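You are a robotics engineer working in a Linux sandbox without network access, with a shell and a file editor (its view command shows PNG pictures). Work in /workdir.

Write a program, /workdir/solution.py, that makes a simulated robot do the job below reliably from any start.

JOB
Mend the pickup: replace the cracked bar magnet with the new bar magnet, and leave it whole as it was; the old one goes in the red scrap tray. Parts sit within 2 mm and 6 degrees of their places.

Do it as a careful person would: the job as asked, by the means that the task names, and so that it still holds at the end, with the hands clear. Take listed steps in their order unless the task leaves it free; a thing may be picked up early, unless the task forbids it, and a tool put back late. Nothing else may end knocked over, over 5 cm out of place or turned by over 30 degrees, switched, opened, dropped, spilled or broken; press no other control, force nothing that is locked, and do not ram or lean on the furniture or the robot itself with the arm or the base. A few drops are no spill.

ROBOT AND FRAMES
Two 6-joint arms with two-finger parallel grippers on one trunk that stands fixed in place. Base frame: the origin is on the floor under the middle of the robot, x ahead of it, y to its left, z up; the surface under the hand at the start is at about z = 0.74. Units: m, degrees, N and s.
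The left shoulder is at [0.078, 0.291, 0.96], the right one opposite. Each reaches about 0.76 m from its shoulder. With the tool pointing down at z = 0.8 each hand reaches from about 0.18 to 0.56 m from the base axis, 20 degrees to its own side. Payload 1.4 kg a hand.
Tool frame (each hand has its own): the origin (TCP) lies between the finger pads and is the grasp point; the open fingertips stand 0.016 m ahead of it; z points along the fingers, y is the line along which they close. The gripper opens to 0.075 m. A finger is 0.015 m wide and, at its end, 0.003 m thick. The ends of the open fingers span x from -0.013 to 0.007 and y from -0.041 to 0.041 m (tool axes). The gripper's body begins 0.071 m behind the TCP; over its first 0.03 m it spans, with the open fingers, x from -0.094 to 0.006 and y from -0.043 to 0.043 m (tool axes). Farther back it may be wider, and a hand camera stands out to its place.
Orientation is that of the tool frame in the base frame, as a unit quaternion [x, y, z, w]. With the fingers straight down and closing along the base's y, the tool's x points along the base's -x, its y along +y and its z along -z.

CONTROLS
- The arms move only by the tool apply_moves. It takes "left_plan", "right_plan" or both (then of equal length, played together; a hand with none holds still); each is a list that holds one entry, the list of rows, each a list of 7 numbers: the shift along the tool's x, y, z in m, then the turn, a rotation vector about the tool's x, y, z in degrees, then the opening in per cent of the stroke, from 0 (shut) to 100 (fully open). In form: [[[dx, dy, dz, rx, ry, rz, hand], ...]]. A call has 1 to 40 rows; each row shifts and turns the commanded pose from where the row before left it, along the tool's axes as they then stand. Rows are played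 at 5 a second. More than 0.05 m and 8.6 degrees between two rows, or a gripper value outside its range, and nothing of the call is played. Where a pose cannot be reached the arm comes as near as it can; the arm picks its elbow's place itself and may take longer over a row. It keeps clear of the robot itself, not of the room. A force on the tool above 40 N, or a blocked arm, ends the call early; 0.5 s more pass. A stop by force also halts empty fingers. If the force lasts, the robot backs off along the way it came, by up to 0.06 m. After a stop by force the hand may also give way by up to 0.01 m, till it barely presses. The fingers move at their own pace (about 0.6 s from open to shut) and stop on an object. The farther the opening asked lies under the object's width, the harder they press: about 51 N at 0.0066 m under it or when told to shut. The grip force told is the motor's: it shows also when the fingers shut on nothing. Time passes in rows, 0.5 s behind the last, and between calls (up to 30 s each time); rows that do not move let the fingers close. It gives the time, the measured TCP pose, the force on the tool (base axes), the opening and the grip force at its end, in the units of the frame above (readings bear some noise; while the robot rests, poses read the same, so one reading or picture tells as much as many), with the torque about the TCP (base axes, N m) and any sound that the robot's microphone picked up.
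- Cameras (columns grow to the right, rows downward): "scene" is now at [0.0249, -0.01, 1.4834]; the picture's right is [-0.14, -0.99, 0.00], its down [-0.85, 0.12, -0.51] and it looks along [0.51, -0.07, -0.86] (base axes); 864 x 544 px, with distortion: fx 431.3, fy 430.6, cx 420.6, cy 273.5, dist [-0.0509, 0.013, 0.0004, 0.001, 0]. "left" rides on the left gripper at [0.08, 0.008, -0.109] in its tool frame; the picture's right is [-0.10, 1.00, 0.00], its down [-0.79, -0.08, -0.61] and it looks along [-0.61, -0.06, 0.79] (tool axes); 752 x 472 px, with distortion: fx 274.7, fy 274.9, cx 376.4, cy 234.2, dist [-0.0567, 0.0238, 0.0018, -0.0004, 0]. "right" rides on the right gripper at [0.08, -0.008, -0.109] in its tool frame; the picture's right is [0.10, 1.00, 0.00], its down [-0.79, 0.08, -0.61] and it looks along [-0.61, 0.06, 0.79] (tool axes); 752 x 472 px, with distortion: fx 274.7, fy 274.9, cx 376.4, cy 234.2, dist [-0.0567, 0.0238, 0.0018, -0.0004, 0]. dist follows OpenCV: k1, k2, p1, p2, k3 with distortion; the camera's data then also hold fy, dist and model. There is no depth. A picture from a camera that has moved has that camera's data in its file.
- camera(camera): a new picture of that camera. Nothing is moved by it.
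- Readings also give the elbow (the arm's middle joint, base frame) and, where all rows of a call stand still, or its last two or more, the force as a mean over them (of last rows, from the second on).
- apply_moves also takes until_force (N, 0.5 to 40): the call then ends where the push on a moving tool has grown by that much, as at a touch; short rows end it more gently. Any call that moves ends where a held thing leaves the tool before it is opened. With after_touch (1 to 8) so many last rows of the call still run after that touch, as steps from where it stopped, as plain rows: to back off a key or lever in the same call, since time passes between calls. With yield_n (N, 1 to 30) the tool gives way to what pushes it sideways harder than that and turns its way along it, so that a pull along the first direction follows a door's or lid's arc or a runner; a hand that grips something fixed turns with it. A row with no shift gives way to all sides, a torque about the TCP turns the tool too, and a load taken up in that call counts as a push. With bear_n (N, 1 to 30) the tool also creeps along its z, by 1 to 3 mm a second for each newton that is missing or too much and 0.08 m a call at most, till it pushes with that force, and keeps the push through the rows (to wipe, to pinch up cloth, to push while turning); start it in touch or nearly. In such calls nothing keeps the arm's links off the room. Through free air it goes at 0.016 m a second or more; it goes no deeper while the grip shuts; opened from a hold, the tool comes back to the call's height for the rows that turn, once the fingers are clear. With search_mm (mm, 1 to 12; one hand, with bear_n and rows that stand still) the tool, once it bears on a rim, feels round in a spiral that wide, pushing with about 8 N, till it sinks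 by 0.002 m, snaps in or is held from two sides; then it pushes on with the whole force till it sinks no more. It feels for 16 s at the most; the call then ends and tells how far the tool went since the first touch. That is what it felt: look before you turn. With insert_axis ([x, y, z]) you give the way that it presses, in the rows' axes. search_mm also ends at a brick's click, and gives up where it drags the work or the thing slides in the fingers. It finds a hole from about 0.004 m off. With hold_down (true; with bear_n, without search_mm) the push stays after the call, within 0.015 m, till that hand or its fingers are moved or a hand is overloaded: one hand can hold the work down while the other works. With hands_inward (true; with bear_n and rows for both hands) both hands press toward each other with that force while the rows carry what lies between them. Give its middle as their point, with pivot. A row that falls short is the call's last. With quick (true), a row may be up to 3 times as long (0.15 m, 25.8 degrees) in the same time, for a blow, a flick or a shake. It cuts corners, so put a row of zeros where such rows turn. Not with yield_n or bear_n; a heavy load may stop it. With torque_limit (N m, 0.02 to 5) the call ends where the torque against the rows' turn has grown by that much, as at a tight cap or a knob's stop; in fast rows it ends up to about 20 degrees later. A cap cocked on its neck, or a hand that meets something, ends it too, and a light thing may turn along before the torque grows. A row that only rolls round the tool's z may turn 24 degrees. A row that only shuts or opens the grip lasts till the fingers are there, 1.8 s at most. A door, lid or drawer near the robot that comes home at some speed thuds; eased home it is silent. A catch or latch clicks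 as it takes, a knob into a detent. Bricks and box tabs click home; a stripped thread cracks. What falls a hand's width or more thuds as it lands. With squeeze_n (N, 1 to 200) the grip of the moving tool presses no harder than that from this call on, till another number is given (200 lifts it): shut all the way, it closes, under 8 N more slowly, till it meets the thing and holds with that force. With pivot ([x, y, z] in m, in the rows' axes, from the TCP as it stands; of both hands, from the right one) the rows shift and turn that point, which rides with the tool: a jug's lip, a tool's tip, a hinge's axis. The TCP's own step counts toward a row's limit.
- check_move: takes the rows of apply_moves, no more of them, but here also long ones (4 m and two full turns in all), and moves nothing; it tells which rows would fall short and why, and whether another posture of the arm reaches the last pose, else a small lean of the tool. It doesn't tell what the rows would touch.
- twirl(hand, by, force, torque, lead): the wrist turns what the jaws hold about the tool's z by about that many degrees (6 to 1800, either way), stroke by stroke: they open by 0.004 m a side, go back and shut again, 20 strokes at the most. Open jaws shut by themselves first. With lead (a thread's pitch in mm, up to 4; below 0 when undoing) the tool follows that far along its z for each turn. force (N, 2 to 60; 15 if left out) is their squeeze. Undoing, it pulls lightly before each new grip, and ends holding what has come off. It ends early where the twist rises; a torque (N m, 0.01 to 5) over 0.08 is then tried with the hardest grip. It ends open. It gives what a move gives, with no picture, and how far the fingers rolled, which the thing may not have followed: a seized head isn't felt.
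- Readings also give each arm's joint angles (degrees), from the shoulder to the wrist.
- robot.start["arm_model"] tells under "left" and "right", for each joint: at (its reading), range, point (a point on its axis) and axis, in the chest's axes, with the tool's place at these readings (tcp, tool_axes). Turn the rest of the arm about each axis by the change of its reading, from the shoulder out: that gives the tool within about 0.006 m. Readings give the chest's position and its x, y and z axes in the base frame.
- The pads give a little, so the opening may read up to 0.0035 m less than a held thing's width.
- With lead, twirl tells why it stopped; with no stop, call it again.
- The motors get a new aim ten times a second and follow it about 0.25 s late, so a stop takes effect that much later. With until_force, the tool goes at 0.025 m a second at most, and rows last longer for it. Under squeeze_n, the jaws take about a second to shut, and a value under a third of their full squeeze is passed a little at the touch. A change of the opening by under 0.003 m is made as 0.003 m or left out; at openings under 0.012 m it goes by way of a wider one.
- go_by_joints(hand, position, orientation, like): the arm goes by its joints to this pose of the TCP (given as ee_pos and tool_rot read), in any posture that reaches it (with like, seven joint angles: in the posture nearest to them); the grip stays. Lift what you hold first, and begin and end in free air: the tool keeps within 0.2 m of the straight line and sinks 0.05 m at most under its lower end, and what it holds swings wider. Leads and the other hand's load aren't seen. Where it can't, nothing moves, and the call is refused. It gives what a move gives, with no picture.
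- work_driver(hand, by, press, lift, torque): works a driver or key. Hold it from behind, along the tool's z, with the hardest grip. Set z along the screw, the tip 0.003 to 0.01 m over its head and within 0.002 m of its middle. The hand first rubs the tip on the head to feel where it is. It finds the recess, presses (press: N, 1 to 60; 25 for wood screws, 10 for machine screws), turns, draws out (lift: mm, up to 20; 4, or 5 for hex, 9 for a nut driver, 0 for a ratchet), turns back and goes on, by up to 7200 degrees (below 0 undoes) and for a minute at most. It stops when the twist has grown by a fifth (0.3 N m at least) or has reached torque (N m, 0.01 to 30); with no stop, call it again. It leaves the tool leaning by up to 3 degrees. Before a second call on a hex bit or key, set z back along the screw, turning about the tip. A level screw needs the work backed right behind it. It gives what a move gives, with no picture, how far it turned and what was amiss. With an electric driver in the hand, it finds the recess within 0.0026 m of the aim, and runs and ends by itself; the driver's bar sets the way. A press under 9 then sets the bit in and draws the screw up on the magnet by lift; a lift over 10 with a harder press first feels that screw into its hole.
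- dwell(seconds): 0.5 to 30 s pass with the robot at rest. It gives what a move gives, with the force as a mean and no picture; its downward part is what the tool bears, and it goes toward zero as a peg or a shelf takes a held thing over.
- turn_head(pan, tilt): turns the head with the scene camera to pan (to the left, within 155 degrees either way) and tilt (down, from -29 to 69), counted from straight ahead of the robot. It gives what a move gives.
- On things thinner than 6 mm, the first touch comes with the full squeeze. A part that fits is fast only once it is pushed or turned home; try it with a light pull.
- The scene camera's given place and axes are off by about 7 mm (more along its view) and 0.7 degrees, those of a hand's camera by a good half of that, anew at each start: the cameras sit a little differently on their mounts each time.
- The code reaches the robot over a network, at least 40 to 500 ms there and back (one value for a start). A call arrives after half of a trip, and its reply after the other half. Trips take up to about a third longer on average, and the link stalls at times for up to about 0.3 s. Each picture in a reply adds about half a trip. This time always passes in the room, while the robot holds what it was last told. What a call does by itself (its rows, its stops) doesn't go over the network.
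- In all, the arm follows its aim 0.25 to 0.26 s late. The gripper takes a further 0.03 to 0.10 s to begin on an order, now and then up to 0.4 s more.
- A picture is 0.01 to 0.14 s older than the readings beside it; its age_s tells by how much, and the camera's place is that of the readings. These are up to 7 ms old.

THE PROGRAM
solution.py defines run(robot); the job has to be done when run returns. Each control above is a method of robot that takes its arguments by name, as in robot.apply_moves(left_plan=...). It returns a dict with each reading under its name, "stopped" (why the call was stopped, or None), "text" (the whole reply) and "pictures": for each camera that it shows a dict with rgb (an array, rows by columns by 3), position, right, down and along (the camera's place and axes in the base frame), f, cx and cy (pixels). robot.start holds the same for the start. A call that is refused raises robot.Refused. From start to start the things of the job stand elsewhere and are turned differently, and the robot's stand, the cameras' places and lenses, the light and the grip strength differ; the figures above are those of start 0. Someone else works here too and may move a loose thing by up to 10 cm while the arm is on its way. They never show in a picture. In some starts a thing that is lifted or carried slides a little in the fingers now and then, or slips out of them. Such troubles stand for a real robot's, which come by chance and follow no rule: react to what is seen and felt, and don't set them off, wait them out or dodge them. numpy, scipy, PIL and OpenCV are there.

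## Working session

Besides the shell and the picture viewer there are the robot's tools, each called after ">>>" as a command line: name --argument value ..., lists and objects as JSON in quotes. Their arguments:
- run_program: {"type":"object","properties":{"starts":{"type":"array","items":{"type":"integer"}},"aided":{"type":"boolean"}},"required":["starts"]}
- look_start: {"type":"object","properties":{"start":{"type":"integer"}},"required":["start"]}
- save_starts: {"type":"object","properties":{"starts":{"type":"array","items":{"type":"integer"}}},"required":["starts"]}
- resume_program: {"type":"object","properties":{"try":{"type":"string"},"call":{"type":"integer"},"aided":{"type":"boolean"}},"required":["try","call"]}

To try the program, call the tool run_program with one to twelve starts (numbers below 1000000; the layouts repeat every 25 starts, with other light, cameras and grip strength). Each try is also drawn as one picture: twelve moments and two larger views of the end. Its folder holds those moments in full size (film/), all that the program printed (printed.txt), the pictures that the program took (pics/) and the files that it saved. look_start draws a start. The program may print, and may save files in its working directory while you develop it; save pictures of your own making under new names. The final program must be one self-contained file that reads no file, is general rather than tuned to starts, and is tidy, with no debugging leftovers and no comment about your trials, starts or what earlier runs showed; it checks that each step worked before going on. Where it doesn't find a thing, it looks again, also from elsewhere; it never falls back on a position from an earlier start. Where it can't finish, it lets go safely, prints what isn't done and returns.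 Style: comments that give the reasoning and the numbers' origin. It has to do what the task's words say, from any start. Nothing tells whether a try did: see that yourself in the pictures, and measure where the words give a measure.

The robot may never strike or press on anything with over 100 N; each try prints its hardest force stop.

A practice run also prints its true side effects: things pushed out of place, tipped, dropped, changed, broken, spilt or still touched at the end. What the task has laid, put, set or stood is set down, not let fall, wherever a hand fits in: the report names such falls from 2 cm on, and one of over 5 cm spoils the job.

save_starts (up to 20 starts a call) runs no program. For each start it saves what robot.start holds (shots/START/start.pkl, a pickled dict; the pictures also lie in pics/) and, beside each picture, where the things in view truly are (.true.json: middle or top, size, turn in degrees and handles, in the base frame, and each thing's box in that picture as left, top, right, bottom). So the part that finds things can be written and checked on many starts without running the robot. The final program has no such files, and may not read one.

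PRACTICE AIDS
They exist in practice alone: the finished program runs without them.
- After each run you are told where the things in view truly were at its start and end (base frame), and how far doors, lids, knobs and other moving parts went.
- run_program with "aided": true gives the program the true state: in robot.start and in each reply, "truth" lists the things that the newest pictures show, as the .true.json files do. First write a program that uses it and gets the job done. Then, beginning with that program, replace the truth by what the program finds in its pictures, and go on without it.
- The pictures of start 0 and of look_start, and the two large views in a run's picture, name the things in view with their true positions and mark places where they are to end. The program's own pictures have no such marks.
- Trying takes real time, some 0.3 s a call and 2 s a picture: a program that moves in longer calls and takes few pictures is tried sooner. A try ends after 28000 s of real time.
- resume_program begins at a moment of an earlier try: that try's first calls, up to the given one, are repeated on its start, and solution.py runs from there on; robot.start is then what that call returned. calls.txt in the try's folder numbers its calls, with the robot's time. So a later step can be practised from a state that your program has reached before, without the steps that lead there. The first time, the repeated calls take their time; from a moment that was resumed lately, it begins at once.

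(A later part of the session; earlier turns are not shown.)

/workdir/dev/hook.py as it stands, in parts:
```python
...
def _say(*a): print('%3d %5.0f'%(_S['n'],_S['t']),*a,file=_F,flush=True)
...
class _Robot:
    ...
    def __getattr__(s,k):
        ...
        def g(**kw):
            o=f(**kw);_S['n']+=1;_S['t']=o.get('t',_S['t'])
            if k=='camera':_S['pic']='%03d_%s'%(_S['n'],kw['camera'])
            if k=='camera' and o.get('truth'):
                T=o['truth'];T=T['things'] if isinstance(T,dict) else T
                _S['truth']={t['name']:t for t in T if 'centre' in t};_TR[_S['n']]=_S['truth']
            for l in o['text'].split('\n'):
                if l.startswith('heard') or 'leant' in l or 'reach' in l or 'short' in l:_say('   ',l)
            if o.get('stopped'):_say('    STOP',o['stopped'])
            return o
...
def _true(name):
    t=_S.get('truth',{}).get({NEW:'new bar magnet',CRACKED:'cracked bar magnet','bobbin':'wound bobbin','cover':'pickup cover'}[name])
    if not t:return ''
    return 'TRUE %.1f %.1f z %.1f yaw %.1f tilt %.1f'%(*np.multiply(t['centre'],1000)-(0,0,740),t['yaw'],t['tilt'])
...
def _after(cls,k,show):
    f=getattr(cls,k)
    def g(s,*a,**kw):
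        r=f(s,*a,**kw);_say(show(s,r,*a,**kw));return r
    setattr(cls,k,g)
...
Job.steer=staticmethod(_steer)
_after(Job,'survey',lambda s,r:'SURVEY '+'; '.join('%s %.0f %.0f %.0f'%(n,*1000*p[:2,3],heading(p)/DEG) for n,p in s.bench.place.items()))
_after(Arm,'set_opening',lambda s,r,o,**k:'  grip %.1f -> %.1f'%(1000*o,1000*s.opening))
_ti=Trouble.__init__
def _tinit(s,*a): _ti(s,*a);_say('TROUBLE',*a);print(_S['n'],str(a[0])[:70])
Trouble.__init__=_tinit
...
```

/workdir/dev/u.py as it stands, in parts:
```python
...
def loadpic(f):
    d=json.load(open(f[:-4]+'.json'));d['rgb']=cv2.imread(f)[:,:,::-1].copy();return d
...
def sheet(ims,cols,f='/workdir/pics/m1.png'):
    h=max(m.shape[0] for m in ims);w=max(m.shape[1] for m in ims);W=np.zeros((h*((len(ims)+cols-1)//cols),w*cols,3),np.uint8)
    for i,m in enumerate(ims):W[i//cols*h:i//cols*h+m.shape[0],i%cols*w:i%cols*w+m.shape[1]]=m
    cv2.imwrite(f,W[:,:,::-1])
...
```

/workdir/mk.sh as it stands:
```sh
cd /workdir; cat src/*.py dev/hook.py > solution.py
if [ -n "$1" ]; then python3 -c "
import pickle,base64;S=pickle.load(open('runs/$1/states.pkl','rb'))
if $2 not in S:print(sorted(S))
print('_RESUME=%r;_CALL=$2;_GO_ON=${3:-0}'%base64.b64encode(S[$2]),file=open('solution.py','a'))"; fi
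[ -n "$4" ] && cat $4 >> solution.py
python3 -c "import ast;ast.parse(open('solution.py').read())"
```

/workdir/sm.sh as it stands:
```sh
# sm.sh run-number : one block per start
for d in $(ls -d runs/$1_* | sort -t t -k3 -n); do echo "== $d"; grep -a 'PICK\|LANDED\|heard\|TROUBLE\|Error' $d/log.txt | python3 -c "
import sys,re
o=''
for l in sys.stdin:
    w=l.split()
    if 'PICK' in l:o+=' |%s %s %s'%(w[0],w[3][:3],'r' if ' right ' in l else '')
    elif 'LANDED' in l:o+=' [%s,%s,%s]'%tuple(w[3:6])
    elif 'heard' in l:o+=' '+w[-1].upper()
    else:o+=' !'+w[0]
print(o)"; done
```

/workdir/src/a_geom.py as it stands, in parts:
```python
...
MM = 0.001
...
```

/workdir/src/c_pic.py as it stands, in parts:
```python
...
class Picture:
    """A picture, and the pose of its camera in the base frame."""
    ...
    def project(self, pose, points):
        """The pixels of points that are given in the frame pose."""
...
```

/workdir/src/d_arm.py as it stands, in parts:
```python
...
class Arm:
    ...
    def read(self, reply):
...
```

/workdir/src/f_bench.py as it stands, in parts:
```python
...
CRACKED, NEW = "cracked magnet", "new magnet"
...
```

>>> run_program --starts '[0,1,2,3,4,5,6,7,8,9,11,24]' --aided true

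```text
start 0: the program ran to its end; ended at 170 s after 81 calls; force stops 0; side effects: none; picture: runs/048_start0/film.png
truly, at the start (base frame, m): new bar magnet middle [0.382, 0.03, 0.743], turned 75.0 degrees; wound bobbin middle [0.495, 0.08, 0.782], turned -90.0 degrees; pickup cover middle [0.495, 0.08, 0.779], turned -90.0 degrees; red scrap tray top [0.505, -0.21, 0.744], turned -90.0 degrees; magnet rest middle [0.425, -0.09, 0.744], turned -90.0 degrees; red scrap tray middle [0.505, -0.21, 0.752], turned -90.0 degrees; pickup leaflet middle [0.678, 0.198, 0.873], turned -88.0 degrees
truly, at the end (base frame, m): new bar magnet middle [0.382, 0.03, 0.743], turned 75.0 degrees; wound bobbin middle [0.398, 0.131, 0.746], turned -115.0 degrees; pickup cover middle [0.408, 0.192, 0.758], turned -134.0 degrees; cracked bar magnet middle [0.572, 0.029, 0.743], turned -105.0 degrees; red scrap tray top [0.505, -0.21, 0.744], turned -90.0 degrees; red scrap tray middle [0.505, -0.21, 0.752], turned -90.0 degrees; magnet rest middle [0.425, -0.09, 0.744], turned -90.0 degrees
cov 436.0 184.0 z 18.0 yaw -94.0 tilt 90.0
bob 398.0 131.0 z 6.0 yaw -115.0 tilt 180.0
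cra 572.0 29.0 z 3.0 yaw -105.0 tilt 180.0

start 1: the program ran to its end; ended at 178 s after 73 calls; force stops 0; side effects: none; picture: runs/048_start1/film.png
truly, at the start (base frame, m): new bar magnet middle [0.523, 0.129, 0.743], turned 166.0 degrees; wound bobbin middle [0.545, 0.23, 0.782], turned -90.0 degrees; pickup cover middle [0.545, 0.23, 0.779], turned -90.0 degrees; red scrap tray top [0.555, -0.06, 0.744], turned -90.0 degrees; magnet rest middle [0.475, 0.06, 0.744], turned -90.0 degrees; red scrap tray middle [0.555, -0.06, 0.752], turned -90.0 degrees; pickup leaflet middle [0.718, 0.386, 0.873], turned -97.0 degrees
truly, at the end (base frame, m): new bar magnet middle [0.523, 0.129, 0.743], turned 166.0 degrees; wound bobbin middle [0.447, 0.292, 0.746], turned -122.0 degrees; pickup cover middle [0.378, 0.268, 0.751], turned -60.0 degrees; cracked bar magnet middle [0.579, 0.229, 0.761], turned 167.0 degrees; red scrap tray top [0.555, -0.06, 0.744], turned -90.0 degrees
cov 434.0 264.0 z 11.0 yaw -115.0 tilt 180.0
bob 447.0 292.0 z 6.0 yaw -122.0 tilt 180.0
cra 579.0 229.0 z 21.0 yaw 167.0 tilt 41.0

start 2: the program ran to its end; ended at 77 s after 36 calls; force stops 0; side effects: none; picture: runs/048_start2/film.png
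truly, at the start (base frame, m): new bar magnet middle [0.452, 0.205, 0.743], turned -75.0 degrees; wound bobbin middle [0.545, 0.13, 0.782], turned -90.0 degrees; pickup cover middle [0.545, 0.13, 0.779], turned -90.0 degrees; red scrap tray top [0.555, -0.16, 0.744], turned -90.0 degrees; magnet rest middle [0.475, -0.04, 0.744], turned -90.0 degrees; red scrap tray middle [0.555, -0.16, 0.752], turned -90.0 degrees
truly, at the end (base frame, m): new bar magnet middle [0.452, 0.205, 0.743], turned -75.0 degrees; wound bobbin middle [0.546, 0.13, 0.782], turned -90.0 degrees; pickup cover middle [0.547, 0.195, 0.773], turned -90.0 degrees; red scrap tray top [0.555, -0.16, 0.744], turned -90.0 degrees
cov 547.0 195.0 z 33.0 yaw -90.0 tilt 34.0

start 3: the program ran to its end; ended at 178 s after 75 calls; force stops 0; side effects: none; picture: runs/048_start3/film.png
truly, at the start (base frame, m): new bar magnet middle [0.404, 0.084, 0.743], turned 59.0 degrees; wound bobbin middle [0.545, 0.13, 0.782], turned -90.0 degrees; pickup cover middle [0.545, 0.13, 0.779], turned -90.0 degrees; red scrap tray top [0.555, -0.16, 0.744], turned -90.0 degrees; magnet rest middle [0.475, -0.04, 0.744], turned -90.0 degrees; red scrap tray middle [0.555, -0.16, 0.752], turned -90.0 degrees; pickup leaflet middle [0.735, 0.264, 0.873], turned -91.0 degrees
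truly, at the end (base frame, m): new bar magnet middle [0.404, 0.084, 0.743], turned 59.0 degrees; wound bobbin middle [0.456, 0.181, 0.746], turned -144.0 degrees; pickup cover middle [0.401, 0.22, 0.751], turned -36.0 degrees; cracked bar magnet middle [0.444, 0.119, 0.743], turned -95.0 degrees; red scrap tray top [0.555, -0.16, 0.744], turned -90.0 degrees
cov 431.0 198.0 z 11.0 yaw -42.0 tilt 180.0
bob 456.0 181.0 z 6.0 yaw -144.0 tilt 180.0
cra 444.0 119.0 z 3.0 yaw -95.0 tilt 0.0

start 4: the program ran to its end; ended at 184 s after 75 calls; force stops 0; side effects: none; picture: runs/048_start4/film.png
truly, at the start (base frame, m): new bar magnet middle [0.449, 0.122, 0.743], turned 120.0 degrees; wound bobbin middle [0.545, 0.18, 0.782], turned -90.0 degrees; pickup cover middle [0.545, 0.18, 0.779], turned -90.0 degrees; red scrap tray top [0.555, -0.11, 0.744], turned -90.0 degrees; magnet rest middle [0.475, 0.01, 0.744], turned -90.0 degrees; red scrap tray middle [0.555, -0.11, 0.752], turned -90.0 degrees; pickup leaflet middle [0.739, 0.333, 0.873], turned -92.0 degrees
truly, at the end (base frame, m): new bar magnet middle [0.449, 0.122, 0.743], turned 120.0 degrees; wound bobbin middle [0.454, 0.186, 0.746], turned -84.0 degrees; pickup cover middle [0.393, 0.227, 0.751], turned -103.0 degrees; cracked bar magnet middle [0.535, 0.16, 0.778], turned -91.0 degrees; red scrap tray top [0.555, -0.11, 0.744], turned -90.0 degrees
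cov 463.0 225.0 z 11.0 yaw -92.0 tilt 180.0
bob 454.0 186.0 z 6.0 yaw -84.0 tilt 180.0
cra 535.0 160.0 z 38.0 yaw -91.0 tilt 11.0

start 5: the program ran to its end; ended at 175 s after 73 calls; force stops 0; side effects: none; picture: runs/048_start5/film.png
truly, at the start (base frame, m): new bar magnet middle [0.401, 0.052, 0.743], turned 112.0 degrees; wound bobbin middle [0.545, 0.18, 0.782], turned -90.0 degrees; pickup cover middle [0.545, 0.18, 0.779], turned -90.0 degrees; red scrap tray top [0.555, -0.11, 0.744], turned -90.0 degrees; magnet rest middle [0.475, 0.01, 0.744], turned -90.0 degrees; red scrap tray middle [0.555, -0.11, 0.752], turned -90.0 degrees; pickup leaflet middle [0.748, 0.276, 0.873], turned -90.0 degrees
truly, at the end (base frame, m): new bar magnet middle [0.401, 0.052, 0.743], turned 112.0 degrees; wound bobbin middle [0.462, 0.219, 0.746], turned -103.0 degrees; pickup cover middle [0.411, 0.204, 0.751], turned -83.0 degrees; cracked bar magnet middle [0.487, 0.171, 0.743], turned -86.0 degrees; red scrap tray top [0.555, -0.11, 0.744], turned -90.0 degrees
cov 459.0 206.0 z 11.0 yaw -99.0 tilt 180.0
bob 462.0 219.0 z 6.0 yaw -103.0 tilt 180.0
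cra 487.0 171.0 z 3.0 yaw -86.0 tilt 180.0

start 6: the program ran to its end; ended at 169 s after 73 calls; force stops 0; side effects: none; picture: runs/048_start6/film.png
truly, at the start (base frame, m): new bar magnet middle [0.35, 0.196, 0.743], turned 58.0 degrees; wound bobbin middle [0.495, 0.18, 0.782], turned -90.0 degrees; pickup cover middle [0.495, 0.18, 0.779], turned -90.0 degrees; red scrap tray top [0.505, -0.11, 0.744], turned -90.0 degrees; magnet rest middle [0.425, 0.01, 0.744], turned -90.0 degrees; red scrap tray middle [0.505, -0.11, 0.752], turned -90.0 degrees; pickup leaflet middle [0.66, 0.283, 0.873], turned -94.0 degrees
truly, at the end (base frame, m): new bar magnet middle [0.347, 0.196, 0.743], turned 64.0 degrees; wound bobbin middle [0.416, 0.208, 0.746], turned -91.0 degrees; pickup cover middle [0.383, 0.204, 0.751], turned -91.0 degrees; cracked bar magnet middle [0.451, 0.127, 0.743], turned -85.0 degrees; red scrap tray top [0.505, -0.11, 0.744], turned -90.0 degrees; red scrap tray middle [0.505, -0.11, 0.752], turned -90.0 degrees
cov 420.0 206.0 z 11.0 yaw -94.0 tilt 180.0
bob 416.0 208.0 z 6.0 yaw -91.0 tilt 180.0
cra 451.0 127.0 z 3.0 yaw -85.0 tilt 180.0

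start 7: the program ran to its end; ended at 112 s after 51 calls; force stops 0; side effects: none; picture: runs/048_start7/film.png
truly, at the start (base frame, m): new bar magnet middle [0.359, -0.141, 0.743], turned -127.0 degrees; wound bobbin middle [0.495, 0.08, 0.782], turned -90.0 degrees; pickup cover middle [0.495, 0.08, 0.779], turned -90.0 degrees; red scrap tray top [0.505, -0.21, 0.744], turned -90.0 degrees; magnet rest middle [0.425, -0.09, 0.744], turned -90.0 degrees; red scrap tray middle [0.505, -0.21, 0.752], turned -90.0 degrees; pickup leaflet middle [0.658, 0.256, 0.873], turned -85.0 degrees
truly, at the end (base frame, m): new bar magnet middle [0.359, -0.141, 0.743], turned -127.0 degrees; wound bobbin middle [0.415, 0.1, 0.746], turned -88.0 degrees; cracked bar magnet middle [0.495, 0.08, 0.773], turned -90.0 degrees; red scrap tray top [0.505, -0.21, 0.744], turned -90.0 degrees; red scrap tray middle [0.505, -0.21, 0.752], turned -90.0 degrees; magnet rest middle [0.425, -0.09, 0.744], turned -90.0 degrees
cov 106.0 140.0 z -683.0 yaw 126.0 tilt 180.0
bob 496.0 80.0 z 42.0 yaw -90.0 tilt 0.0

start 8: the program ran to its end; ended at 191 s after 90 calls; force stops 0; side effects: soap cracked was dropped, not set down; picture: runs/048_start8/film.png
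truly, at the start (base frame, m): new bar magnet middle [0.544, 0.181, 0.743], turned 138.0 degrees; wound bobbin middle [0.495, 0.08, 0.782], turned -90.0 degrees; pickup cover middle [0.495, 0.08, 0.779], turned -90.0 degrees; red scrap tray top [0.505, -0.21, 0.744], turned -90.0 degrees; magnet rest middle [0.425, -0.09, 0.744], turned -90.0 degrees; red scrap tray middle [0.505, -0.21, 0.752], turned -90.0 degrees; pickup leaflet middle [0.695, 0.213, 0.873], turned -89.0 degrees
truly, at the end (base frame, m): new bar magnet middle [0.544, 0.181, 0.743], turned 138.0 degrees; wound bobbin middle [0.414, 0.167, 0.746], turned -133.0 degrees; pickup cover middle [0.375, 0.18, 0.751], turned -128.0 degrees; cracked bar magnet middle [0.514, -0.047, 0.743], turned 111.0 degrees; red scrap tray top [0.505, -0.21, 0.744], turned -90.0 degrees; red scrap tray middle [0.505, -0.21, 0.752], turned -90.0 degrees; magnet rest middle [0.425, -0.09, 0.744], turned -90.0 degrees
cov 396.0 167.0 z 11.0 yaw -106.0 tilt 180.0
bob 414.0 167.0 z 6.0 yaw -133.0 tilt 0.0
cra 514.0 -47.0 z 3.0 yaw 111.0 tilt 0.0

start 9: the program ran to its end; ended at 192 s after 80 calls; force stops 0; side effects: none; picture: runs/048_start9/film.png
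truly, at the start (base frame, m): new bar magnet middle [0.54, 0.029, 0.743], turned 33.0 degrees; wound bobbin middle [0.495, 0.13, 0.782], turned -90.0 degrees; pickup cover middle [0.495, 0.13, 0.779], turned -90.0 degrees; red scrap tray top [0.505, -0.16, 0.744], turned -90.0 degrees; magnet rest middle [0.425, -0.04, 0.744], turned -90.0 degrees; red scrap tray middle [0.505, -0.16, 0.752], turned -90.0 degrees; pickup leaflet middle [0.684, 0.294, 0.873], turned -92.0 degrees
truly, at the end (base frame, m): new bar magnet middle [0.54, 0.029, 0.743], turned 33.0 degrees; wound bobbin middle [0.427, 0.137, 0.746], turned -112.0 degrees; pickup cover middle [0.405, 0.156, 0.758], turned -111.0 degrees; cracked bar magnet middle [0.45, 0.118, 0.749], turned -84.0 degrees; red scrap tray top [0.505, -0.16, 0.744], turned -90.0 degrees; red scrap tray middle [0.505, -0.16, 0.752], turned -90.0 degrees; magnet rest middle [0.425, -0.04, 0.744], turned -90.0 degrees
cov 432.0 152.0 z 18.0 yaw -112.0 tilt 90.0
bob 427.0 136.0 z 6.0 yaw -112.0 tilt 0.0
cra 450.0 118.0 z 9.0 yaw -84.0 tilt 21.0

start 11: the program ran to its end; ended at 65 s after 28 calls; force stops 0; side effects: none; picture: runs/048_start11/film.png
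truly, at the start (base frame, m): new bar magnet middle [0.358, 0.087, 0.743], turned 107.0 degrees; wound bobbin middle [0.495, 0.18, 0.782], turned -90.0 degrees; pickup cover middle [0.495, 0.18, 0.779], turned -90.0 degrees; red scrap tray top [0.505, -0.11, 0.744], turned -90.0 degrees; magnet rest middle [0.425, 0.01, 0.744], turned -90.0 degrees; red scrap tray middle [0.505, -0.11, 0.752], turned -90.0 degrees; pickup leaflet middle [0.637, 0.329, 0.873], turned -87.0 degrees
truly, at the end (base frame, m): new bar magnet middle [0.358, 0.087, 0.743], turned 107.0 degrees; wound bobbin middle [0.496, 0.18, 0.782], turned -90.0 degrees; pickup cover middle [0.492, 0.221, 0.788], turned -110.0 degrees; red scrap tray top [0.505, -0.11, 0.744], turned -90.0 degrees; pickup leaflet middle [0.637, 0.329, 0.873], turned -87.0 degrees; magnet rest middle [0.425, 0.01, 0.744], turned -90.0 degrees; red scrap tray middle [0.505, -0.11, 0.752], turned -90.0 degrees
cov 492.0 221.0 z 48.0 yaw -110.0 tilt 35.0

start 24: the program ran to its end; ended at 178 s after 73 calls; force stops 0; side effects: none; picture: runs/048_start24/film.png
truly, at the start (base frame, m): new bar magnet middle [0.381, 0.037, 0.743], turned -127.0 degrees; wound bobbin middle [0.435, 0.124, 0.782], turned -45.0 degrees; pickup cover middle [0.435, 0.124, 0.779], turned -45.0 degrees; red scrap tray top [0.647, -0.074, 0.744], turned -45.0 degrees; pickup leaflet middle [0.417, 0.378, 0.873], turned -43.0 degrees; magnet rest middle [0.506, -0.046, 0.744], turned -45.0 degrees; red scrap tray middle [0.647, -0.074, 0.752], turned -45.0 degrees
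truly, at the end (base frame, m): new bar magnet middle [0.381, 0.037, 0.743], turned -127.0 degrees; wound bobbin middle [0.449, 0.191, 0.746], turned -36.0 degrees; pickup cover middle [0.366, 0.264, 0.758], turned -44.0 degrees; cracked bar magnet middle [0.35, 0.091, 0.743], turned -129.0 degrees; red scrap tray top [0.647, -0.074, 0.744], turned -45.0 degrees; pickup leaflet middle [0.418, 0.378, 0.873], turned -43.0 degrees
cov 406.0 245.0 z 21.0 yaw -43.0 tilt 133.0
bob 449.0 191.0 z 6.0 yaw -36.0 tilt 0.0
cra 350.0 91.0 z 3.0 yaw -129.0 tilt 0.0
```

```bash
cd /workdir && python3 - <<'E'
p='dev/hook.py';s=open(p).read()
s=s.replace("_after(Job,'survey',lambda s,r:'SURVEY '+","_after(Job,'survey',lambda s,r:'ODD '+'; '.join(n+' '+_true(n) for n in (NEW,CRACKED,'bobbin','cover') if _true(n) and not _true(n).endswith('tilt 0.0')))\n_after(Job,'survey',lambda s,r:'SURVEY '+")
s=s.replace("if o.get('stopped'):_say('    STOP',o['stopped'])","if o.get('stopped'):_say('    STOP',o['stopped'],o['left_ee_pos'],o['right_ee_pos'])")
s=s.replace(";print(_S['n'],str(a[0])[:70])",";print(_S['n'],str(a[0])[:30],str(a[0])[55:75])")
open(p,'w').write(s)
E
sh mk.sh
```

```text
(no output)
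```

>>> run_program --starts '[50,51,52,53,54,55,56,57,58,59,60,74]' --aided true

```text
start 50: the program ran to its end; ended at 529 s after 281 calls; force stops 0; side effects: none; picture: runs/049_start50/film.png
truly, at the start (base frame, m): new bar magnet middle [0.382, 0.03, 0.743], turned 75.0 degrees; wound bobbin middle [0.495, 0.08, 0.782], turned -90.0 degrees; pickup cover middle [0.495, 0.08, 0.779], turned -90.0 degrees; red scrap tray top [0.505, -0.21, 0.744], turned -90.0 degrees; magnet rest middle [0.425, -0.09, 0.744], turned -90.0 degrees; red scrap tray middle [0.505, -0.21, 0.752], turned -90.0 degrees; pickup leaflet middle [0.678, 0.198, 0.873], turned -88.0 degrees
truly, at the end (base frame, m): wound bobbin middle [0.494, 0.081, 0.782], turned -90.0 degrees; pickup cover middle [0.495, 0.08, 0.779], turned -90.0 degrees; cracked bar magnet middle [0.505, -0.211, 0.747], turned 1.0 degrees; red scrap tray top [0.505, -0.21, 0.744], turned -90.0 degrees; red scrap tray middle [0.505, -0.21, 0.752], turned -90.0 degrees; magnet rest middle [0.425, -0.09, 0.744], turned -90.0 degrees

start 51: the program ran to its end; ended at 483 s after 245 calls; force stops 0; side effects: none; picture: runs/049_start51/film.png
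truly, at the start (base frame, m): new bar magnet middle [0.523, 0.129, 0.743], turned 166.0 degrees; wound bobbin middle [0.545, 0.23, 0.782], turned -90.0 degrees; pickup cover middle [0.545, 0.23, 0.779], turned -90.0 degrees; red scrap tray top [0.555, -0.06, 0.744], turned -90.0 degrees; magnet rest middle [0.475, 0.06, 0.744], turned -90.0 degrees; red scrap tray middle [0.555, -0.06, 0.752], turned -90.0 degrees
truly, at the end (base frame, m): wound bobbin middle [0.545, 0.23, 0.782], turned -90.0 degrees; pickup cover middle [0.545, 0.23, 0.779], turned -90.0 degrees; cracked bar magnet middle [0.552, -0.058, 0.747], turned 0.0 degrees; red scrap tray top [0.555, -0.06, 0.744], turned -90.0 degrees

start 52: the program ran to its end; ended at 420 s after 235 calls; force stops 0; side effects: none; picture: runs/049_start52/film.png
truly, at the start (base frame, m): new bar magnet middle [0.452, 0.205, 0.743], turned -75.0 degrees; wound bobbin middle [0.545, 0.13, 0.782], turned -90.0 degrees; pickup cover middle [0.545, 0.13, 0.779], turned -90.0 degrees; red scrap tray top [0.555, -0.16, 0.744], turned -90.0 degrees; magnet rest middle [0.475, -0.04, 0.744], turned -90.0 degrees; red scrap tray middle [0.555, -0.16, 0.752], turned -90.0 degrees
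truly, at the end (base frame, m): wound bobbin middle [0.545, 0.13, 0.782], turned -91.0 degrees; pickup cover middle [0.545, 0.13, 0.779], turned -90.0 degrees; cracked bar magnet middle [0.561, -0.156, 0.747], turned 1.0 degrees; red scrap tray top [0.555, -0.16, 0.744], turned -90.0 degrees

start 53: the program ran to its end; ended at 441 s after 242 calls; force stops 0; side effects: none; picture: runs/049_start53/film.png
truly, at the start (base frame, m): new bar magnet middle [0.404, 0.084, 0.743], turned 59.0 degrees; wound bobbin middle [0.545, 0.13, 0.782], turned -90.0 degrees; pickup cover middle [0.545, 0.13, 0.779], turned -90.0 degrees; red scrap tray top [0.555, -0.16, 0.744], turned -90.0 degrees; magnet rest middle [0.475, -0.04, 0.744], turned -90.0 degrees; red scrap tray middle [0.555, -0.16, 0.752], turned -90.0 degrees; pickup leaflet middle [0.735, 0.264, 0.873], turned -91.0 degrees
truly, at the end (base frame, m): wound bobbin middle [0.545, 0.13, 0.782], turned -90.0 degrees; pickup cover middle [0.545, 0.13, 0.779], turned -89.0 degrees; cracked bar magnet middle [0.563, -0.157, 0.747], turned -179.0 degrees; red scrap tray top [0.556, -0.16, 0.744], turned -90.0 degrees

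start 54: the program ran to its end; ended at 546 s after 258 calls; force stops 0; side effects: none; picture: runs/049_start54/film.png
truly, at the start (base frame, m): new bar magnet middle [0.449, 0.122, 0.743], turned 120.0 degrees; wound bobbin middle [0.545, 0.18, 0.782], turned -90.0 degrees; pickup cover middle [0.545, 0.18, 0.779], turned -90.0 degrees; red scrap tray top [0.555, -0.11, 0.744], turned -90.0 degrees; magnet rest middle [0.475, 0.01, 0.744], turned -90.0 degrees; red scrap tray middle [0.555, -0.11, 0.752], turned -90.0 degrees
truly, at the end (base frame, m): wound bobbin middle [0.544, 0.18, 0.782], turned -90.0 degrees; pickup cover middle [0.545, 0.18, 0.779], turned -90.0 degrees; cracked bar magnet middle [0.562, -0.105, 0.747], turned 0.0 degrees; red scrap tray top [0.555, -0.11, 0.744], turned -90.0 degrees

start 55: the program ran to its end; ended at 902 s after 434 calls; force stops 0; side effects: none; picture: runs/049_start55/film.png
truly, at the start (base frame, m): new bar magnet middle [0.401, 0.052, 0.743], turned 112.0 degrees; wound bobbin middle [0.545, 0.18, 0.782], turned -90.0 degrees; pickup cover middle [0.545, 0.18, 0.779], turned -90.0 degrees; red scrap tray top [0.555, -0.11, 0.744], turned -90.0 degrees; magnet rest middle [0.475, 0.01, 0.744], turned -90.0 degrees; red scrap tray middle [0.555, -0.11, 0.752], turned -90.0 degrees; pickup leaflet middle [0.748, 0.276, 0.873], turned -90.0 degrees
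truly, at the end (base frame, m): new bar magnet middle [0.546, 0.18, 0.773], turned 90.0 degrees; wound bobbin middle [0.499, 0.267, 0.746], turned -123.0 degrees; pickup cover middle [0.545, 0.18, 0.779], turned -90.0 degrees; cracked bar magnet middle [0.56, -0.109, 0.747], turned 1.0 degrees; red scrap tray top [0.559, -0.109, 0.744], turned -89.0 degrees
340 the left hand does not settle  
379 the fingers missed the cover 
381 the left arm stopped: out of r 
430 the left arm stopped: out of r

start 56: the program ran to its end; ended at 466 s after 239 calls; force stops 0; side effects: none; picture: runs/049_start56/film.png
truly, at the start (base frame, m): new bar magnet middle [0.35, 0.196, 0.743], turned 58.0 degrees; wound bobbin middle [0.495, 0.18, 0.782], turned -90.0 degrees; pickup cover middle [0.495, 0.18, 0.779], turned -90.0 degrees; red scrap tray top [0.505, -0.11, 0.744], turned -90.0 degrees; magnet rest middle [0.425, 0.01, 0.744], turned -90.0 degrees; red scrap tray middle [0.505, -0.11, 0.752], turned -90.0 degrees; pickup leaflet middle [0.66, 0.283, 0.873], turned -94.0 degrees
truly, at the end (base frame, m): wound bobbin middle [0.494, 0.18, 0.782], turned -90.0 degrees; pickup cover middle [0.495, 0.18, 0.779], turned -90.0 degrees; cracked bar magnet middle [0.515, -0.106, 0.747], turned 0.0 degrees; red scrap tray top [0.505, -0.11, 0.744], turned -90.0 degrees
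126 the left hand does not see the

start 57: the program ran to its end; ended at 134 s after 52 calls; force stops 0; side effects: none; picture: runs/049_start57/film.png
truly, at the start (base frame, m): new bar magnet middle [0.359, -0.141, 0.743], turned -127.0 degrees; wound bobbin middle [0.495, 0.08, 0.782], turned -90.0 degrees; pickup cover middle [0.495, 0.08, 0.779], turned -90.0 degrees; red scrap tray top [0.505, -0.21, 0.744], turned -90.0 degrees; magnet rest middle [0.425, -0.09, 0.744], turned -90.0 degrees; red scrap tray middle [0.505, -0.21, 0.752], turned -90.0 degrees; pickup leaflet middle [0.658, 0.256, 0.873], turned -85.0 degrees
truly, at the end (base frame, m): new bar magnet middle [0.359, -0.141, 0.743], turned -127.0 degrees; wound bobbin middle [0.496, 0.08, 0.782], turned -90.0 degrees; pickup cover middle [0.495, 0.08, 0.78], turned -91.0 degrees; red scrap tray top [0.505, -0.21, 0.744], turned -90.0 degrees; red scrap tray middle [0.505, -0.21, 0.752], turned -90.0 degrees; magnet rest middle [0.425, -0.09, 0.744], turned -90.0 degrees
19 the left arm stopped: stopped   held thing left the
28 the head's camera does not fin 
34 the head's camera does not fin 
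40 the head's camera does not fin 
46 the head's camera does not fin 
52 the head's camera does not fin

start 58: the program ran to its end; ended at 613 s after 284 calls; force stops 0; side effects: none; picture: runs/049_start58/film.png
truly, at the start (base frame, m): new bar magnet middle [0.544, 0.181, 0.743], turned 138.0 degrees; wound bobbin middle [0.495, 0.08, 0.782], turned -90.0 degrees; pickup cover middle [0.495, 0.08, 0.779], turned -90.0 degrees; red scrap tray top [0.505, -0.21, 0.744], turned -90.0 degrees; magnet rest middle [0.425, -0.09, 0.744], turned -90.0 degrees; red scrap tray middle [0.505, -0.21, 0.752], turned -90.0 degrees; pickup leaflet middle [0.695, 0.213, 0.873], turned -89.0 degrees
truly, at the end (base frame, m): wound bobbin middle [0.495, 0.08, 0.782], turned -91.0 degrees; pickup cover middle [0.495, 0.08, 0.779], turned -90.0 degrees; cracked bar magnet middle [0.524, -0.209, 0.747], turned -180.0 degrees; red scrap tray top [0.51, -0.209, 0.744], turned -90.0 degrees; magnet rest middle [0.425, -0.09, 0.744], turned -90.0 degrees; red scrap tray middle [0.51, -0.209, 0.752], turned -90.0 degrees

start 59: the program ran to its end; ended at 534 s after 262 calls; force stops 0; side effects: none; picture: runs/049_start59/film.png
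truly, at the start (base frame, m): new bar magnet middle [0.54, 0.029, 0.743], turned 33.0 degrees; wound bobbin middle [0.495, 0.13, 0.782], turned -90.0 degrees; pickup cover middle [0.495, 0.13, 0.779], turned -90.0 degrees; red scrap tray top [0.505, -0.16, 0.744], turned -90.0 degrees; magnet rest middle [0.425, -0.04, 0.744], turned -90.0 degrees; red scrap tray middle [0.505, -0.16, 0.752], turned -90.0 degrees
truly, at the end (base frame, m): wound bobbin middle [0.496, 0.13, 0.782], turned -90.0 degrees; pickup cover middle [0.495, 0.13, 0.779], turned -90.0 degrees; cracked bar magnet middle [0.508, -0.159, 0.747], turned 1.0 degrees; red scrap tray top [0.505, -0.16, 0.744], turned -90.0 degrees; red scrap tray middle [0.505, -0.16, 0.752], turned -90.0 degrees

start 60: the program ran to its end; ended at 479 s after 249 calls; force stops 0; side effects: none; picture: runs/049_start60/film.png
truly, at the start (base frame, m): new bar magnet middle [0.453, 0.052, 0.743], turned -169.0 degrees; wound bobbin middle [0.545, 0.13, 0.782], turned -90.0 degrees; pickup cover middle [0.545, 0.13, 0.779], turned -90.0 degrees; red scrap tray top [0.555, -0.16, 0.744], turned -90.0 degrees; magnet rest middle [0.475, -0.04, 0.744], turned -90.0 degrees; red scrap tray middle [0.555, -0.16, 0.752], turned -90.0 degrees
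truly, at the end (base frame, m): wound bobbin middle [0.545, 0.13, 0.782], turned -90.0 degrees; pickup cover middle [0.545, 0.13, 0.779], turned -90.0 degrees; cracked bar magnet middle [0.557, -0.158, 0.747], turned 0.0 degrees; red scrap tray top [0.555, -0.16, 0.744], turned -90.0 degrees

start 74: the program ran to its end; ended at 564 s after 268 calls; force stops 0; side effects: none; picture: runs/049_start74/film.png
truly, at the start (base frame, m): new bar magnet middle [0.381, 0.037, 0.743], turned -127.0 degrees; wound bobbin middle [0.435, 0.124, 0.782], turned -45.0 degrees; pickup cover middle [0.435, 0.124, 0.779], turned -45.0 degrees; red scrap tray top [0.647, -0.074, 0.744], turned -45.0 degrees; pickup leaflet middle [0.417, 0.378, 0.873], turned -43.0 degrees; magnet rest middle [0.506, -0.046, 0.744], turned -45.0 degrees
truly, at the end (base frame, m): wound bobbin middle [0.435, 0.124, 0.782], turned -45.0 degrees; pickup cover middle [0.435, 0.124, 0.779], turned -45.0 degrees; cracked bar magnet middle [0.657, -0.071, 0.747], turned 46.0 degrees; red scrap tray top [0.647, -0.074, 0.744], turned -45.0 degrees; pickup leaflet middle [0.417, 0.378, 0.873], turned -43.0 degrees
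160 the left hand does not see the
```

```bash
cd /workdir && sh sm.sh 049 | grep -v '^==' | cut -c1-260; grep -a 'TROUBLE\|ODD\|PICK\|LAY\|INSERT\|SURVEY\|STOP' runs/049_start55/log.txt | cut -c1-190; awk '$1>=16 && $1<=20' runs/049_start57/log.txt | cut -c1-240
```

```text
 |4 cov  POP |37 bob  |66 cra  |94 cra r |123 new  [-0.0,0.1,-0.5] |162 bob  [0.2,0.8,5.9] [0.7,0.6,0.4] |217 cov  [1.7,4.4,20.1] [0.0,0.4,1.7] SNAP
 |4 cov  POP |37 bob  |64 cra  |94 cra r |127 new  [-0.1,0.5,0.1] |165 bob  [-0.0,-0.4,-0.6] |205 cov  [-0.2,0.7,0.4] SNAP
 |4 cov  POP |37 bob  |66 cra  |93 cra r |127 new  [-0.6,0.7,-0.4] |159 bob  [0.4,0.1,-0.4] |193 cov  [0.2,0.4,0.5] SNAP
 |4 cov  POP |37 bob  |65 cra  |94 cra r |127 new  [-0.2,-0.2,-0.1] |160 bob  [-0.2,0.8,0.2] |198 cov  [-0.2,-0.2,0.7] SNAP
 |4 cov  POP |34 bob  |65 cra  |93 cra r |131 new  [-0.3,0.4,0.2] |166 bob  [0.0,0.0,-0.2] |204 cov  [0.1,0.1,1.2] SNAP
 |4 cov  POP |37 bob  |69 cra  |98 cra r |128 new  [0.2,0.5,0.3] |161 bob  [0.0,-0.7,-0.3] |198 cov  [1.7,1.7,0.8] |253 cov  [-1.5,3.9,7.0] [1.2,3.1,22.7] !340 |356 cov  !379 !381 |383 cov  [0.3,0.8,1.4] SNAP !430
 |4 cov  POP |34 bob  |63 cra  |90 cra r |121 new  !126 |130 new  [0.7,-0.1,-0.6] |164 bob  [0.2,0.5,-0.2] |199 cov  [0.1,0.4,0.8] SNAP
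 |4 cov  POP !19 !28 !34 !40 !46 !52
 |4 cov  POP |36 bob  |66 cra r |109 cra r |139 new  [-0.0,-0.4,0.0] |175 bob  [1.0,-0.5,-1.7] |217 cov  [0.1,1.3,18.9] [0.3,0.4,0.5] SNAP
 |4 cov  POP |33 bob  |60 cra  |90 cra r |119 new r |149 new  [0.4,0.5,-0.5] |182 bob  [0.8,-0.1,-0.1] |223 cov  [-0.3,0.1,0.8] SNAP
 |4 cov  POP |38 bob  |70 cra  |98 cra r |131 new  [0.6,-0.3,0.6] |169 bob  [-0.2,0.6,0.2] |207 cov  [-0.4,0.4,0.8] SNAP
 |4 cov  POP |34 bob  |62 cra  |92 cra r |123 new  [-0.8,0.2,-0.2] |157 bob  !160 |164 bob r |192 bob  [1.5,0.1,-1.9] |226 cov  [0.6,0.3,0.6] SNAP
  4    14 ODD 
  4    14 SURVEY body 0 0 0; pickup 558 192 -90; leaflet 682 288 -90; tray 565 -102 -90; rest 485 19 -90; new magnet 411 62 -69; cracked magnet 558 192 -90; bobbin 558 192 -90; cover 558 192
  4    14 PICK cover left lean 10 ends False at 557.8 192.2 768.0  -0.0  -0.0 -90.2
 26    59 LAY 470.0 320.0 740.0  -0.0  -0.0 -90.2
 37    83 PICK bobbin left lean 10 ends False at 557.8 192.2 776.0  -0.0  -0.0 -90.2
 57   116 LAY 550.0 360.0 740.0  -0.0  -0.0 -90.2
 69   142 PICK cracked magnet left lean 10 ends False at 557.8 192.2 769.5  -0.0  -0.0 -90.2
 86   181 LAY 440.0 150.0 740.0   0.0   0.0   0.0
 98   216 PICK cracked magnet right lean 30 ends False at 436.7 152.3 740.0   0.0   0.0  -0.7
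113   247 LAY 565.4 -101.9 744.0   0.0   0.0  -0.4
128   288 PICK new magnet left lean 10 ends False at 410.7  61.7 740.0   0.0   0.0 -68.6
145   321 INSERT
161   350 PICK bobbin left lean 10 ends False at 549.8 358.6 740.0  -0.0  -0.0 -90.9
179   383 INSERT
198   416 PICK cover left lean 10 ends False at 470.0 319.0 740.0  -0.0  -0.0 -90.8
214   443 INSERT
236   499 LAY 430.0 360.0 740.0  -0.0  -0.0 -90.9
253   541 ODD 
253   541 SURVEY body 0 0 0; pickup 558 192 -90; leaflet 682 288 -90; tray 569 -101 -89; rest 485 19 -90; new magnet 558 192 -90; cracked magnet 572 -100 0; bobbin 558 192 -90; cover 435 359
253   541 PICK cover left lean 10 ends False at 434.6 359.3 740.0  -0.0  -0.0 -90.7
271   577 INSERT
340   690 TROUBLE the left hand does not settle over its goal
341   691 LAY 550.0 400.0 740.0  -0.0  -0.0 -93.7
356   728 ODD 
356   728 SURVEY body 0 0 0; pickup 558 192 -90; leaflet 682 288 -90; tray 569 -101 -89; rest 485 19 -90; new magnet 558 192 -90; cracked magnet 572 -100 0; bobbin 558 192 -90; cover 560 406
356   728 PICK cover left lean 10 ends False at 559.8 406.0 740.0  -0.0  -0.0 -94.6
379   777 TROUBLE the fingers missed the cover
381   787 TROUBLE the left arm stopped: out of reach
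383   788 ODD 
383   788 SURVEY body 0 0 0; pickup 558 192 -90; leaflet 682 287 -90; tray 569 -101 -89; rest 485 19 -90; new magnet 558 192 -90; cracked magnet 572 -100 0; bobbin 558 192 -90; cover 541 401
383   788 PICK cover left lean 10 ends False at 541.4 400.7 740.0  -0.0  -0.0 -94.0
399   822 INSERT
430   897 TROUBLE the left arm stopped: out of reach
433   901 ODD 
433   901 SURVEY body 0 0 0; pickup 558 192 -90; leaflet 682 287 -90; tray 570 -101 -89; rest 485 19 -90; new magnet 558 192 -90; cracked magnet 572 -100 0; bobbin 558 192 -90; cover 558 192
 16    40   grip 0.0 -> 35.7
 18    42       see P3      0.80  -0.0  -0.1  -0.2  -0.1   0.0   0.1
 19    45     heard: pop
 19    45     STOP stopped in row 6 (left hand): the held thing left the tool; the commanded pose is now the measured one [0.495, 0.0788, 0.8317] [0.2082, -0.331, 1.0005]
 19    45 TROUBLE the left arm stopped: stopped in row 6 (left hand): the held thing left the tool; the commanded pose is now the measured one
```

```bash
cd /workdir && awk '$1>=179 && $1<=345' runs/049_start55/log.txt | grep -av 'nudge' | cut -c1-330 | head -70
```

```text
179   383 INSERT
179   383   travel left err  10.9  17.8  -0.3  -0.3   1.9   2.0
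182   390       see P1      0.85   0.6  -0.6   0.7  -0.3  -1.0  -0.0
190   402   steer -2.7 0.0 h24 y0.0 | 0.2 0.2 h21 y0.0 | 1.2 0.4 h7 y-0.2 | 0.6 -0.3 h7 y-0.1  m0.85 tilt   0.6   0.4 elbow 51
194   409       see P1      0.86   0.1   0.5  -0.4   0.0  -0.1  -0.0
194   409   LANDED   0.0  -0.7  -0.3  -0.4   0.7   0.4 TRUE 545.0 180.0 z 42.0 yaw -90.0 tilt 1.0
196   413   grip 43.1 -> 43.5
197   416     move    0.0   0.0  31.3 |   0.0  -0.0  -0.0  left  -1.7   0.9   0.0 |   0.2   0.7   0.1  F   0.6   0.6  -0.6
198   416       see P2      0.75  -1.0   0.3   1.2   0.9   0.5   0.0
198   416 PICK cover left lean 10 ends False at 470.0 319.0 740.0  -0.0  -0.0 -90.8
199   418   grip 50.0 -> 49.6
199   418   travel left err  11.6  16.6  -1.9   0.8   2.6   1.9
201   422       see cover   0.88  -2.1   0.5  -0.8  -0.6   0.8   0.2
207   431   steer 2.7 -0.4 h23 y-0.0 | -1.2 0.1 h13 y-0.0 | -0.5 0.2 h6 y0.0  m0.84 tilt  -0.2   2.6 elbow 95
209   434       see cover   0.84  -0.0   0.2   0.1   0.2  -0.1   0.1
210   437   grip 0.0 -> 34.4
212   440       see heldcover 0.70   0.0   0.1   0.0  -0.0  -0.0  -0.0
213   443     move    0.0   0.0  20.0 |  -0.0   0.0   0.0  left  -4.0   0.2  -0.5 |  -0.3   1.3  -0.0  F  -0.2   1.1  -1.6
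214   443 INSERT
214   443   travel left err  10.3  17.8  -0.1  -0.0   1.8   1.9
217   451       see P2      0.81   0.2  -0.9   0.9   0.0  -0.8  -0.1
223   460   steer -1.2 -0.9 h25 y0.1 | -0.8 1.1 h15 y0.3 | -0.2 0.6 h7 y-0.0  m0.83 tilt   0.4   1.0 elbow 49
231   477       see P2      0.85   0.1  -0.1  -0.8   0.1  -0.0   0.0
231   477   LANDED   1.7   1.7   0.8  -0.2   0.3  -0.1 TRUE 547.0 178.0 z 41.0 yaw -90.0 tilt 0.0
236   499 LAY 430.0 360.0 740.0  -0.0  -0.0 -90.9
236   499   travel left err  10.9  17.1  -0.9   1.2   2.1   2.0
240   510       SLID   0.1   0.0   0.6   0.0  -1.1  -0.2 0.79 TRUE 418.0 345.0 z 27.0 yaw -91.0 tilt 2.0
247   526   grip 50.0 -> 50.6
248   529     move    0.0   0.0  42.0 |   0.0  -0.0   0.0  left   3.3   0.0  -6.1 |  -0.3   1.2  -0.1  F   1.0   1.2   0.0
249   529       see cover   0.87  -1.1   0.7  -0.2  -0.7   1.5   0.1
250   532     move    0.0   0.0  51.6 |  -0.0   0.0   0.0  left  18.3   1.6   1.7 |   0.2  -0.8   0.1  F   0.3   0.0  -0.8
250   532   travel left err  10.1  19.0  -0.8  -0.3   1.5   1.9
253   541 ODD 
253   541 SURVEY body 0 0 0; pickup 558 192 -90; leaflet 682 288 -90; tray 569 -101 -89; rest 485 19 -90; new magnet 558 192 -90; cracked magnet 572 -100 0; bobbin 558 192 -90; cover 435 359 -91; sill 565 192 -90
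253   541 PICK cover left lean 10 ends False at 434.6 359.3 740.0  -0.0  -0.0 -90.7
254   546   grip 50.0 -> 50.6
254   546   travel left err  10.1  19.0  -0.8  -0.3   1.5   1.9
256   553       see cover   0.92  -2.3   0.4  -1.1   0.4  -0.1  -0.1
264   565   steer 2.5 -0.4 h21 y3.0 | 3.9 -0.1 h13 y-0.2 | 2.8 -1.2 h11 y-0.2 | 1.3 -0.8 h8 y-0.1  m0.84 tilt  -0.8   2.6 elbow 106
266   568       see cover   0.83  -0.0   1.6   0.1   0.6  -0.0  -0.5
267   571   grip 0.0 -> 34.6
269   574       see heldcover 0.69   0.7   0.1  -0.0   0.0   0.1  -0.1
270   577     move    0.0   0.0  20.0 |  -0.0   0.0   0.0  left  -1.0   0.4  -5.0 |  -0.1   1.9  -0.2  F   1.8   0.1  -0.2
271   577 INSERT
271   577   travel left err  10.0  18.9  -0.1  -0.2   1.8   1.9
273   583       see P2      0.79  -0.6  -1.7   0.0   0.1  -0.6  -0.1
287   605   steer -7.8 0.1 h23 y0.6 | 1.3 -0.2 h15 y-0.3 | 2.0 -0.2 h12 y0.0 | 1.7 0.0 h10 y0.1 | 1.1 0.0 h6 y0.2 | 1.1 0.1 h5 y0.1 | 0.1 0.2 h4 y0.1  m0.83 tilt   0.8   0.4 elbow 53
293   617       see P2      0.86   1.5  -0.1  -0.8   0.1  -0.3  -0.1
293   617   LANDED  -1.5   3.9   7.0  -1.9   1.2   0.2 TRUE 549.0 181.0 z 47.0 yaw -90.0 tilt 2.0
294   620     move    0.0   0.0  39.6 |  -0.0   0.0  -0.0  left   9.5  -2.7  -2.8 |   0.3   1.2   0.2  F   3.5  -1.2   0.1
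295   620       see P2      0.83  -1.9  -0.1   1.7  -0.1   0.4  -0.1
307   639   steer -8.0 4.0 h21 y0.2 | 0.0 0.4 h14 y0.2 | 4.7 0.2 h9 y0.1 | 2.7 -1.3 h4 y0.1 | -0.9 0.7 h5 y0.1 | -0.5 0.4 h4 y-0.2  m0.83 tilt   0.4   1.9 elbow 50
309   642       see P2      0.83   0.0   0.0  -0.5  -0.1  -0.0   0.2
309   642   LANDED   1.2   3.1  22.7  -1.3   0.2   0.2 TRUE 548.0 179.0 z 62.0 yaw -90.0 tilt 1.0
310   645     move    0.0   0.0  23.9 |   0.0   0.0  -0.0  left   5.4  -1.1   2.4 |   0.2   0.7  -0.3  F   2.5   0.0  -0.7
311   645       see P2      0.84  -0.9  -0.4   0.8  -0.1   0.1  -0.1
340   690 TROUBLE the left hand does not settle over its goal
340   690   steer -8.6 1.2 h22 y-0.2 | 1.8 0.7 h16 y-0.0 | 2.7 -0.1 h10 y-0.1 | 2.0 -1.2 h4 y-0.3 | -0.7 1.0 h0 y0.4 | -6.3 0.9 h8 y-0.1 | -2.7 0.4 h9 y-0.2 | 1.6 -0.2 h13 y0.1 | 1.2 -1.1 h13 y-0.0 | 1.2 -0.9 h9 y0.2 | 6.2 -0.3 h1 y-0.2 | -2.7 0.4 h-5 y0.1 | -9.7 0.7 h13 y0.2 | -1.4 0.2 h19 y0.0  m0.85 tilt  -0.0  -1.5 elbow 51
341   691 LAY 550.0 400.0 740.0  -0.0  -0.0 -93.7
341   691   travel left err  10.1  13.6  -1.8   1.2   2.0   1.6
```

```bash
cd /workdir && cat > dev/dp.py <<'E'
exec(open('/workdir/dev/u.py').read())
import re
ims=[]
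for a in sys.argv[1:]:
    s,k=a.split(':');d=f'runs/048_start{s}';k=int(k)
    L=[l for l in open(d+'/log.txt',errors='ignore') if ' DROP ' in l][k];w=L.split('TRUE')[1].split();c=np.array([float(w[0]),float(w[1]),740+float(w[3])])*MM
    fs=sorted(glob.glob(d+'/pics/*.png'));sc=[i for i,f in enumerate(fs) if 'scene' in f][2+k]
    for f,r,z in((fs[sc-1],80,2),(fs[sc],40,4)):
        P=Picture(loadpic(f));u,v=P.project(np.eye(4),c[None])[0].astype(int);im=cv2.imread(f)[:,:,::-1]
        im=np.pad(im,((200,200),(200,200),(0,0)));u,v=np.clip([u,v],-100,[850,560])
        ims.append(cv2.resize(im[v+200-r:v+200+r,u+200-r:u+200+r],None,fx=z,fy=z,interpolation=cv2.INTER_CUBIC))
sheet(ims,4)
E
python3 dev/dp.py 0:0 0:1 4:0 4:1 9:0 9:1 2:0 11:0
```

```text
(no output)
```

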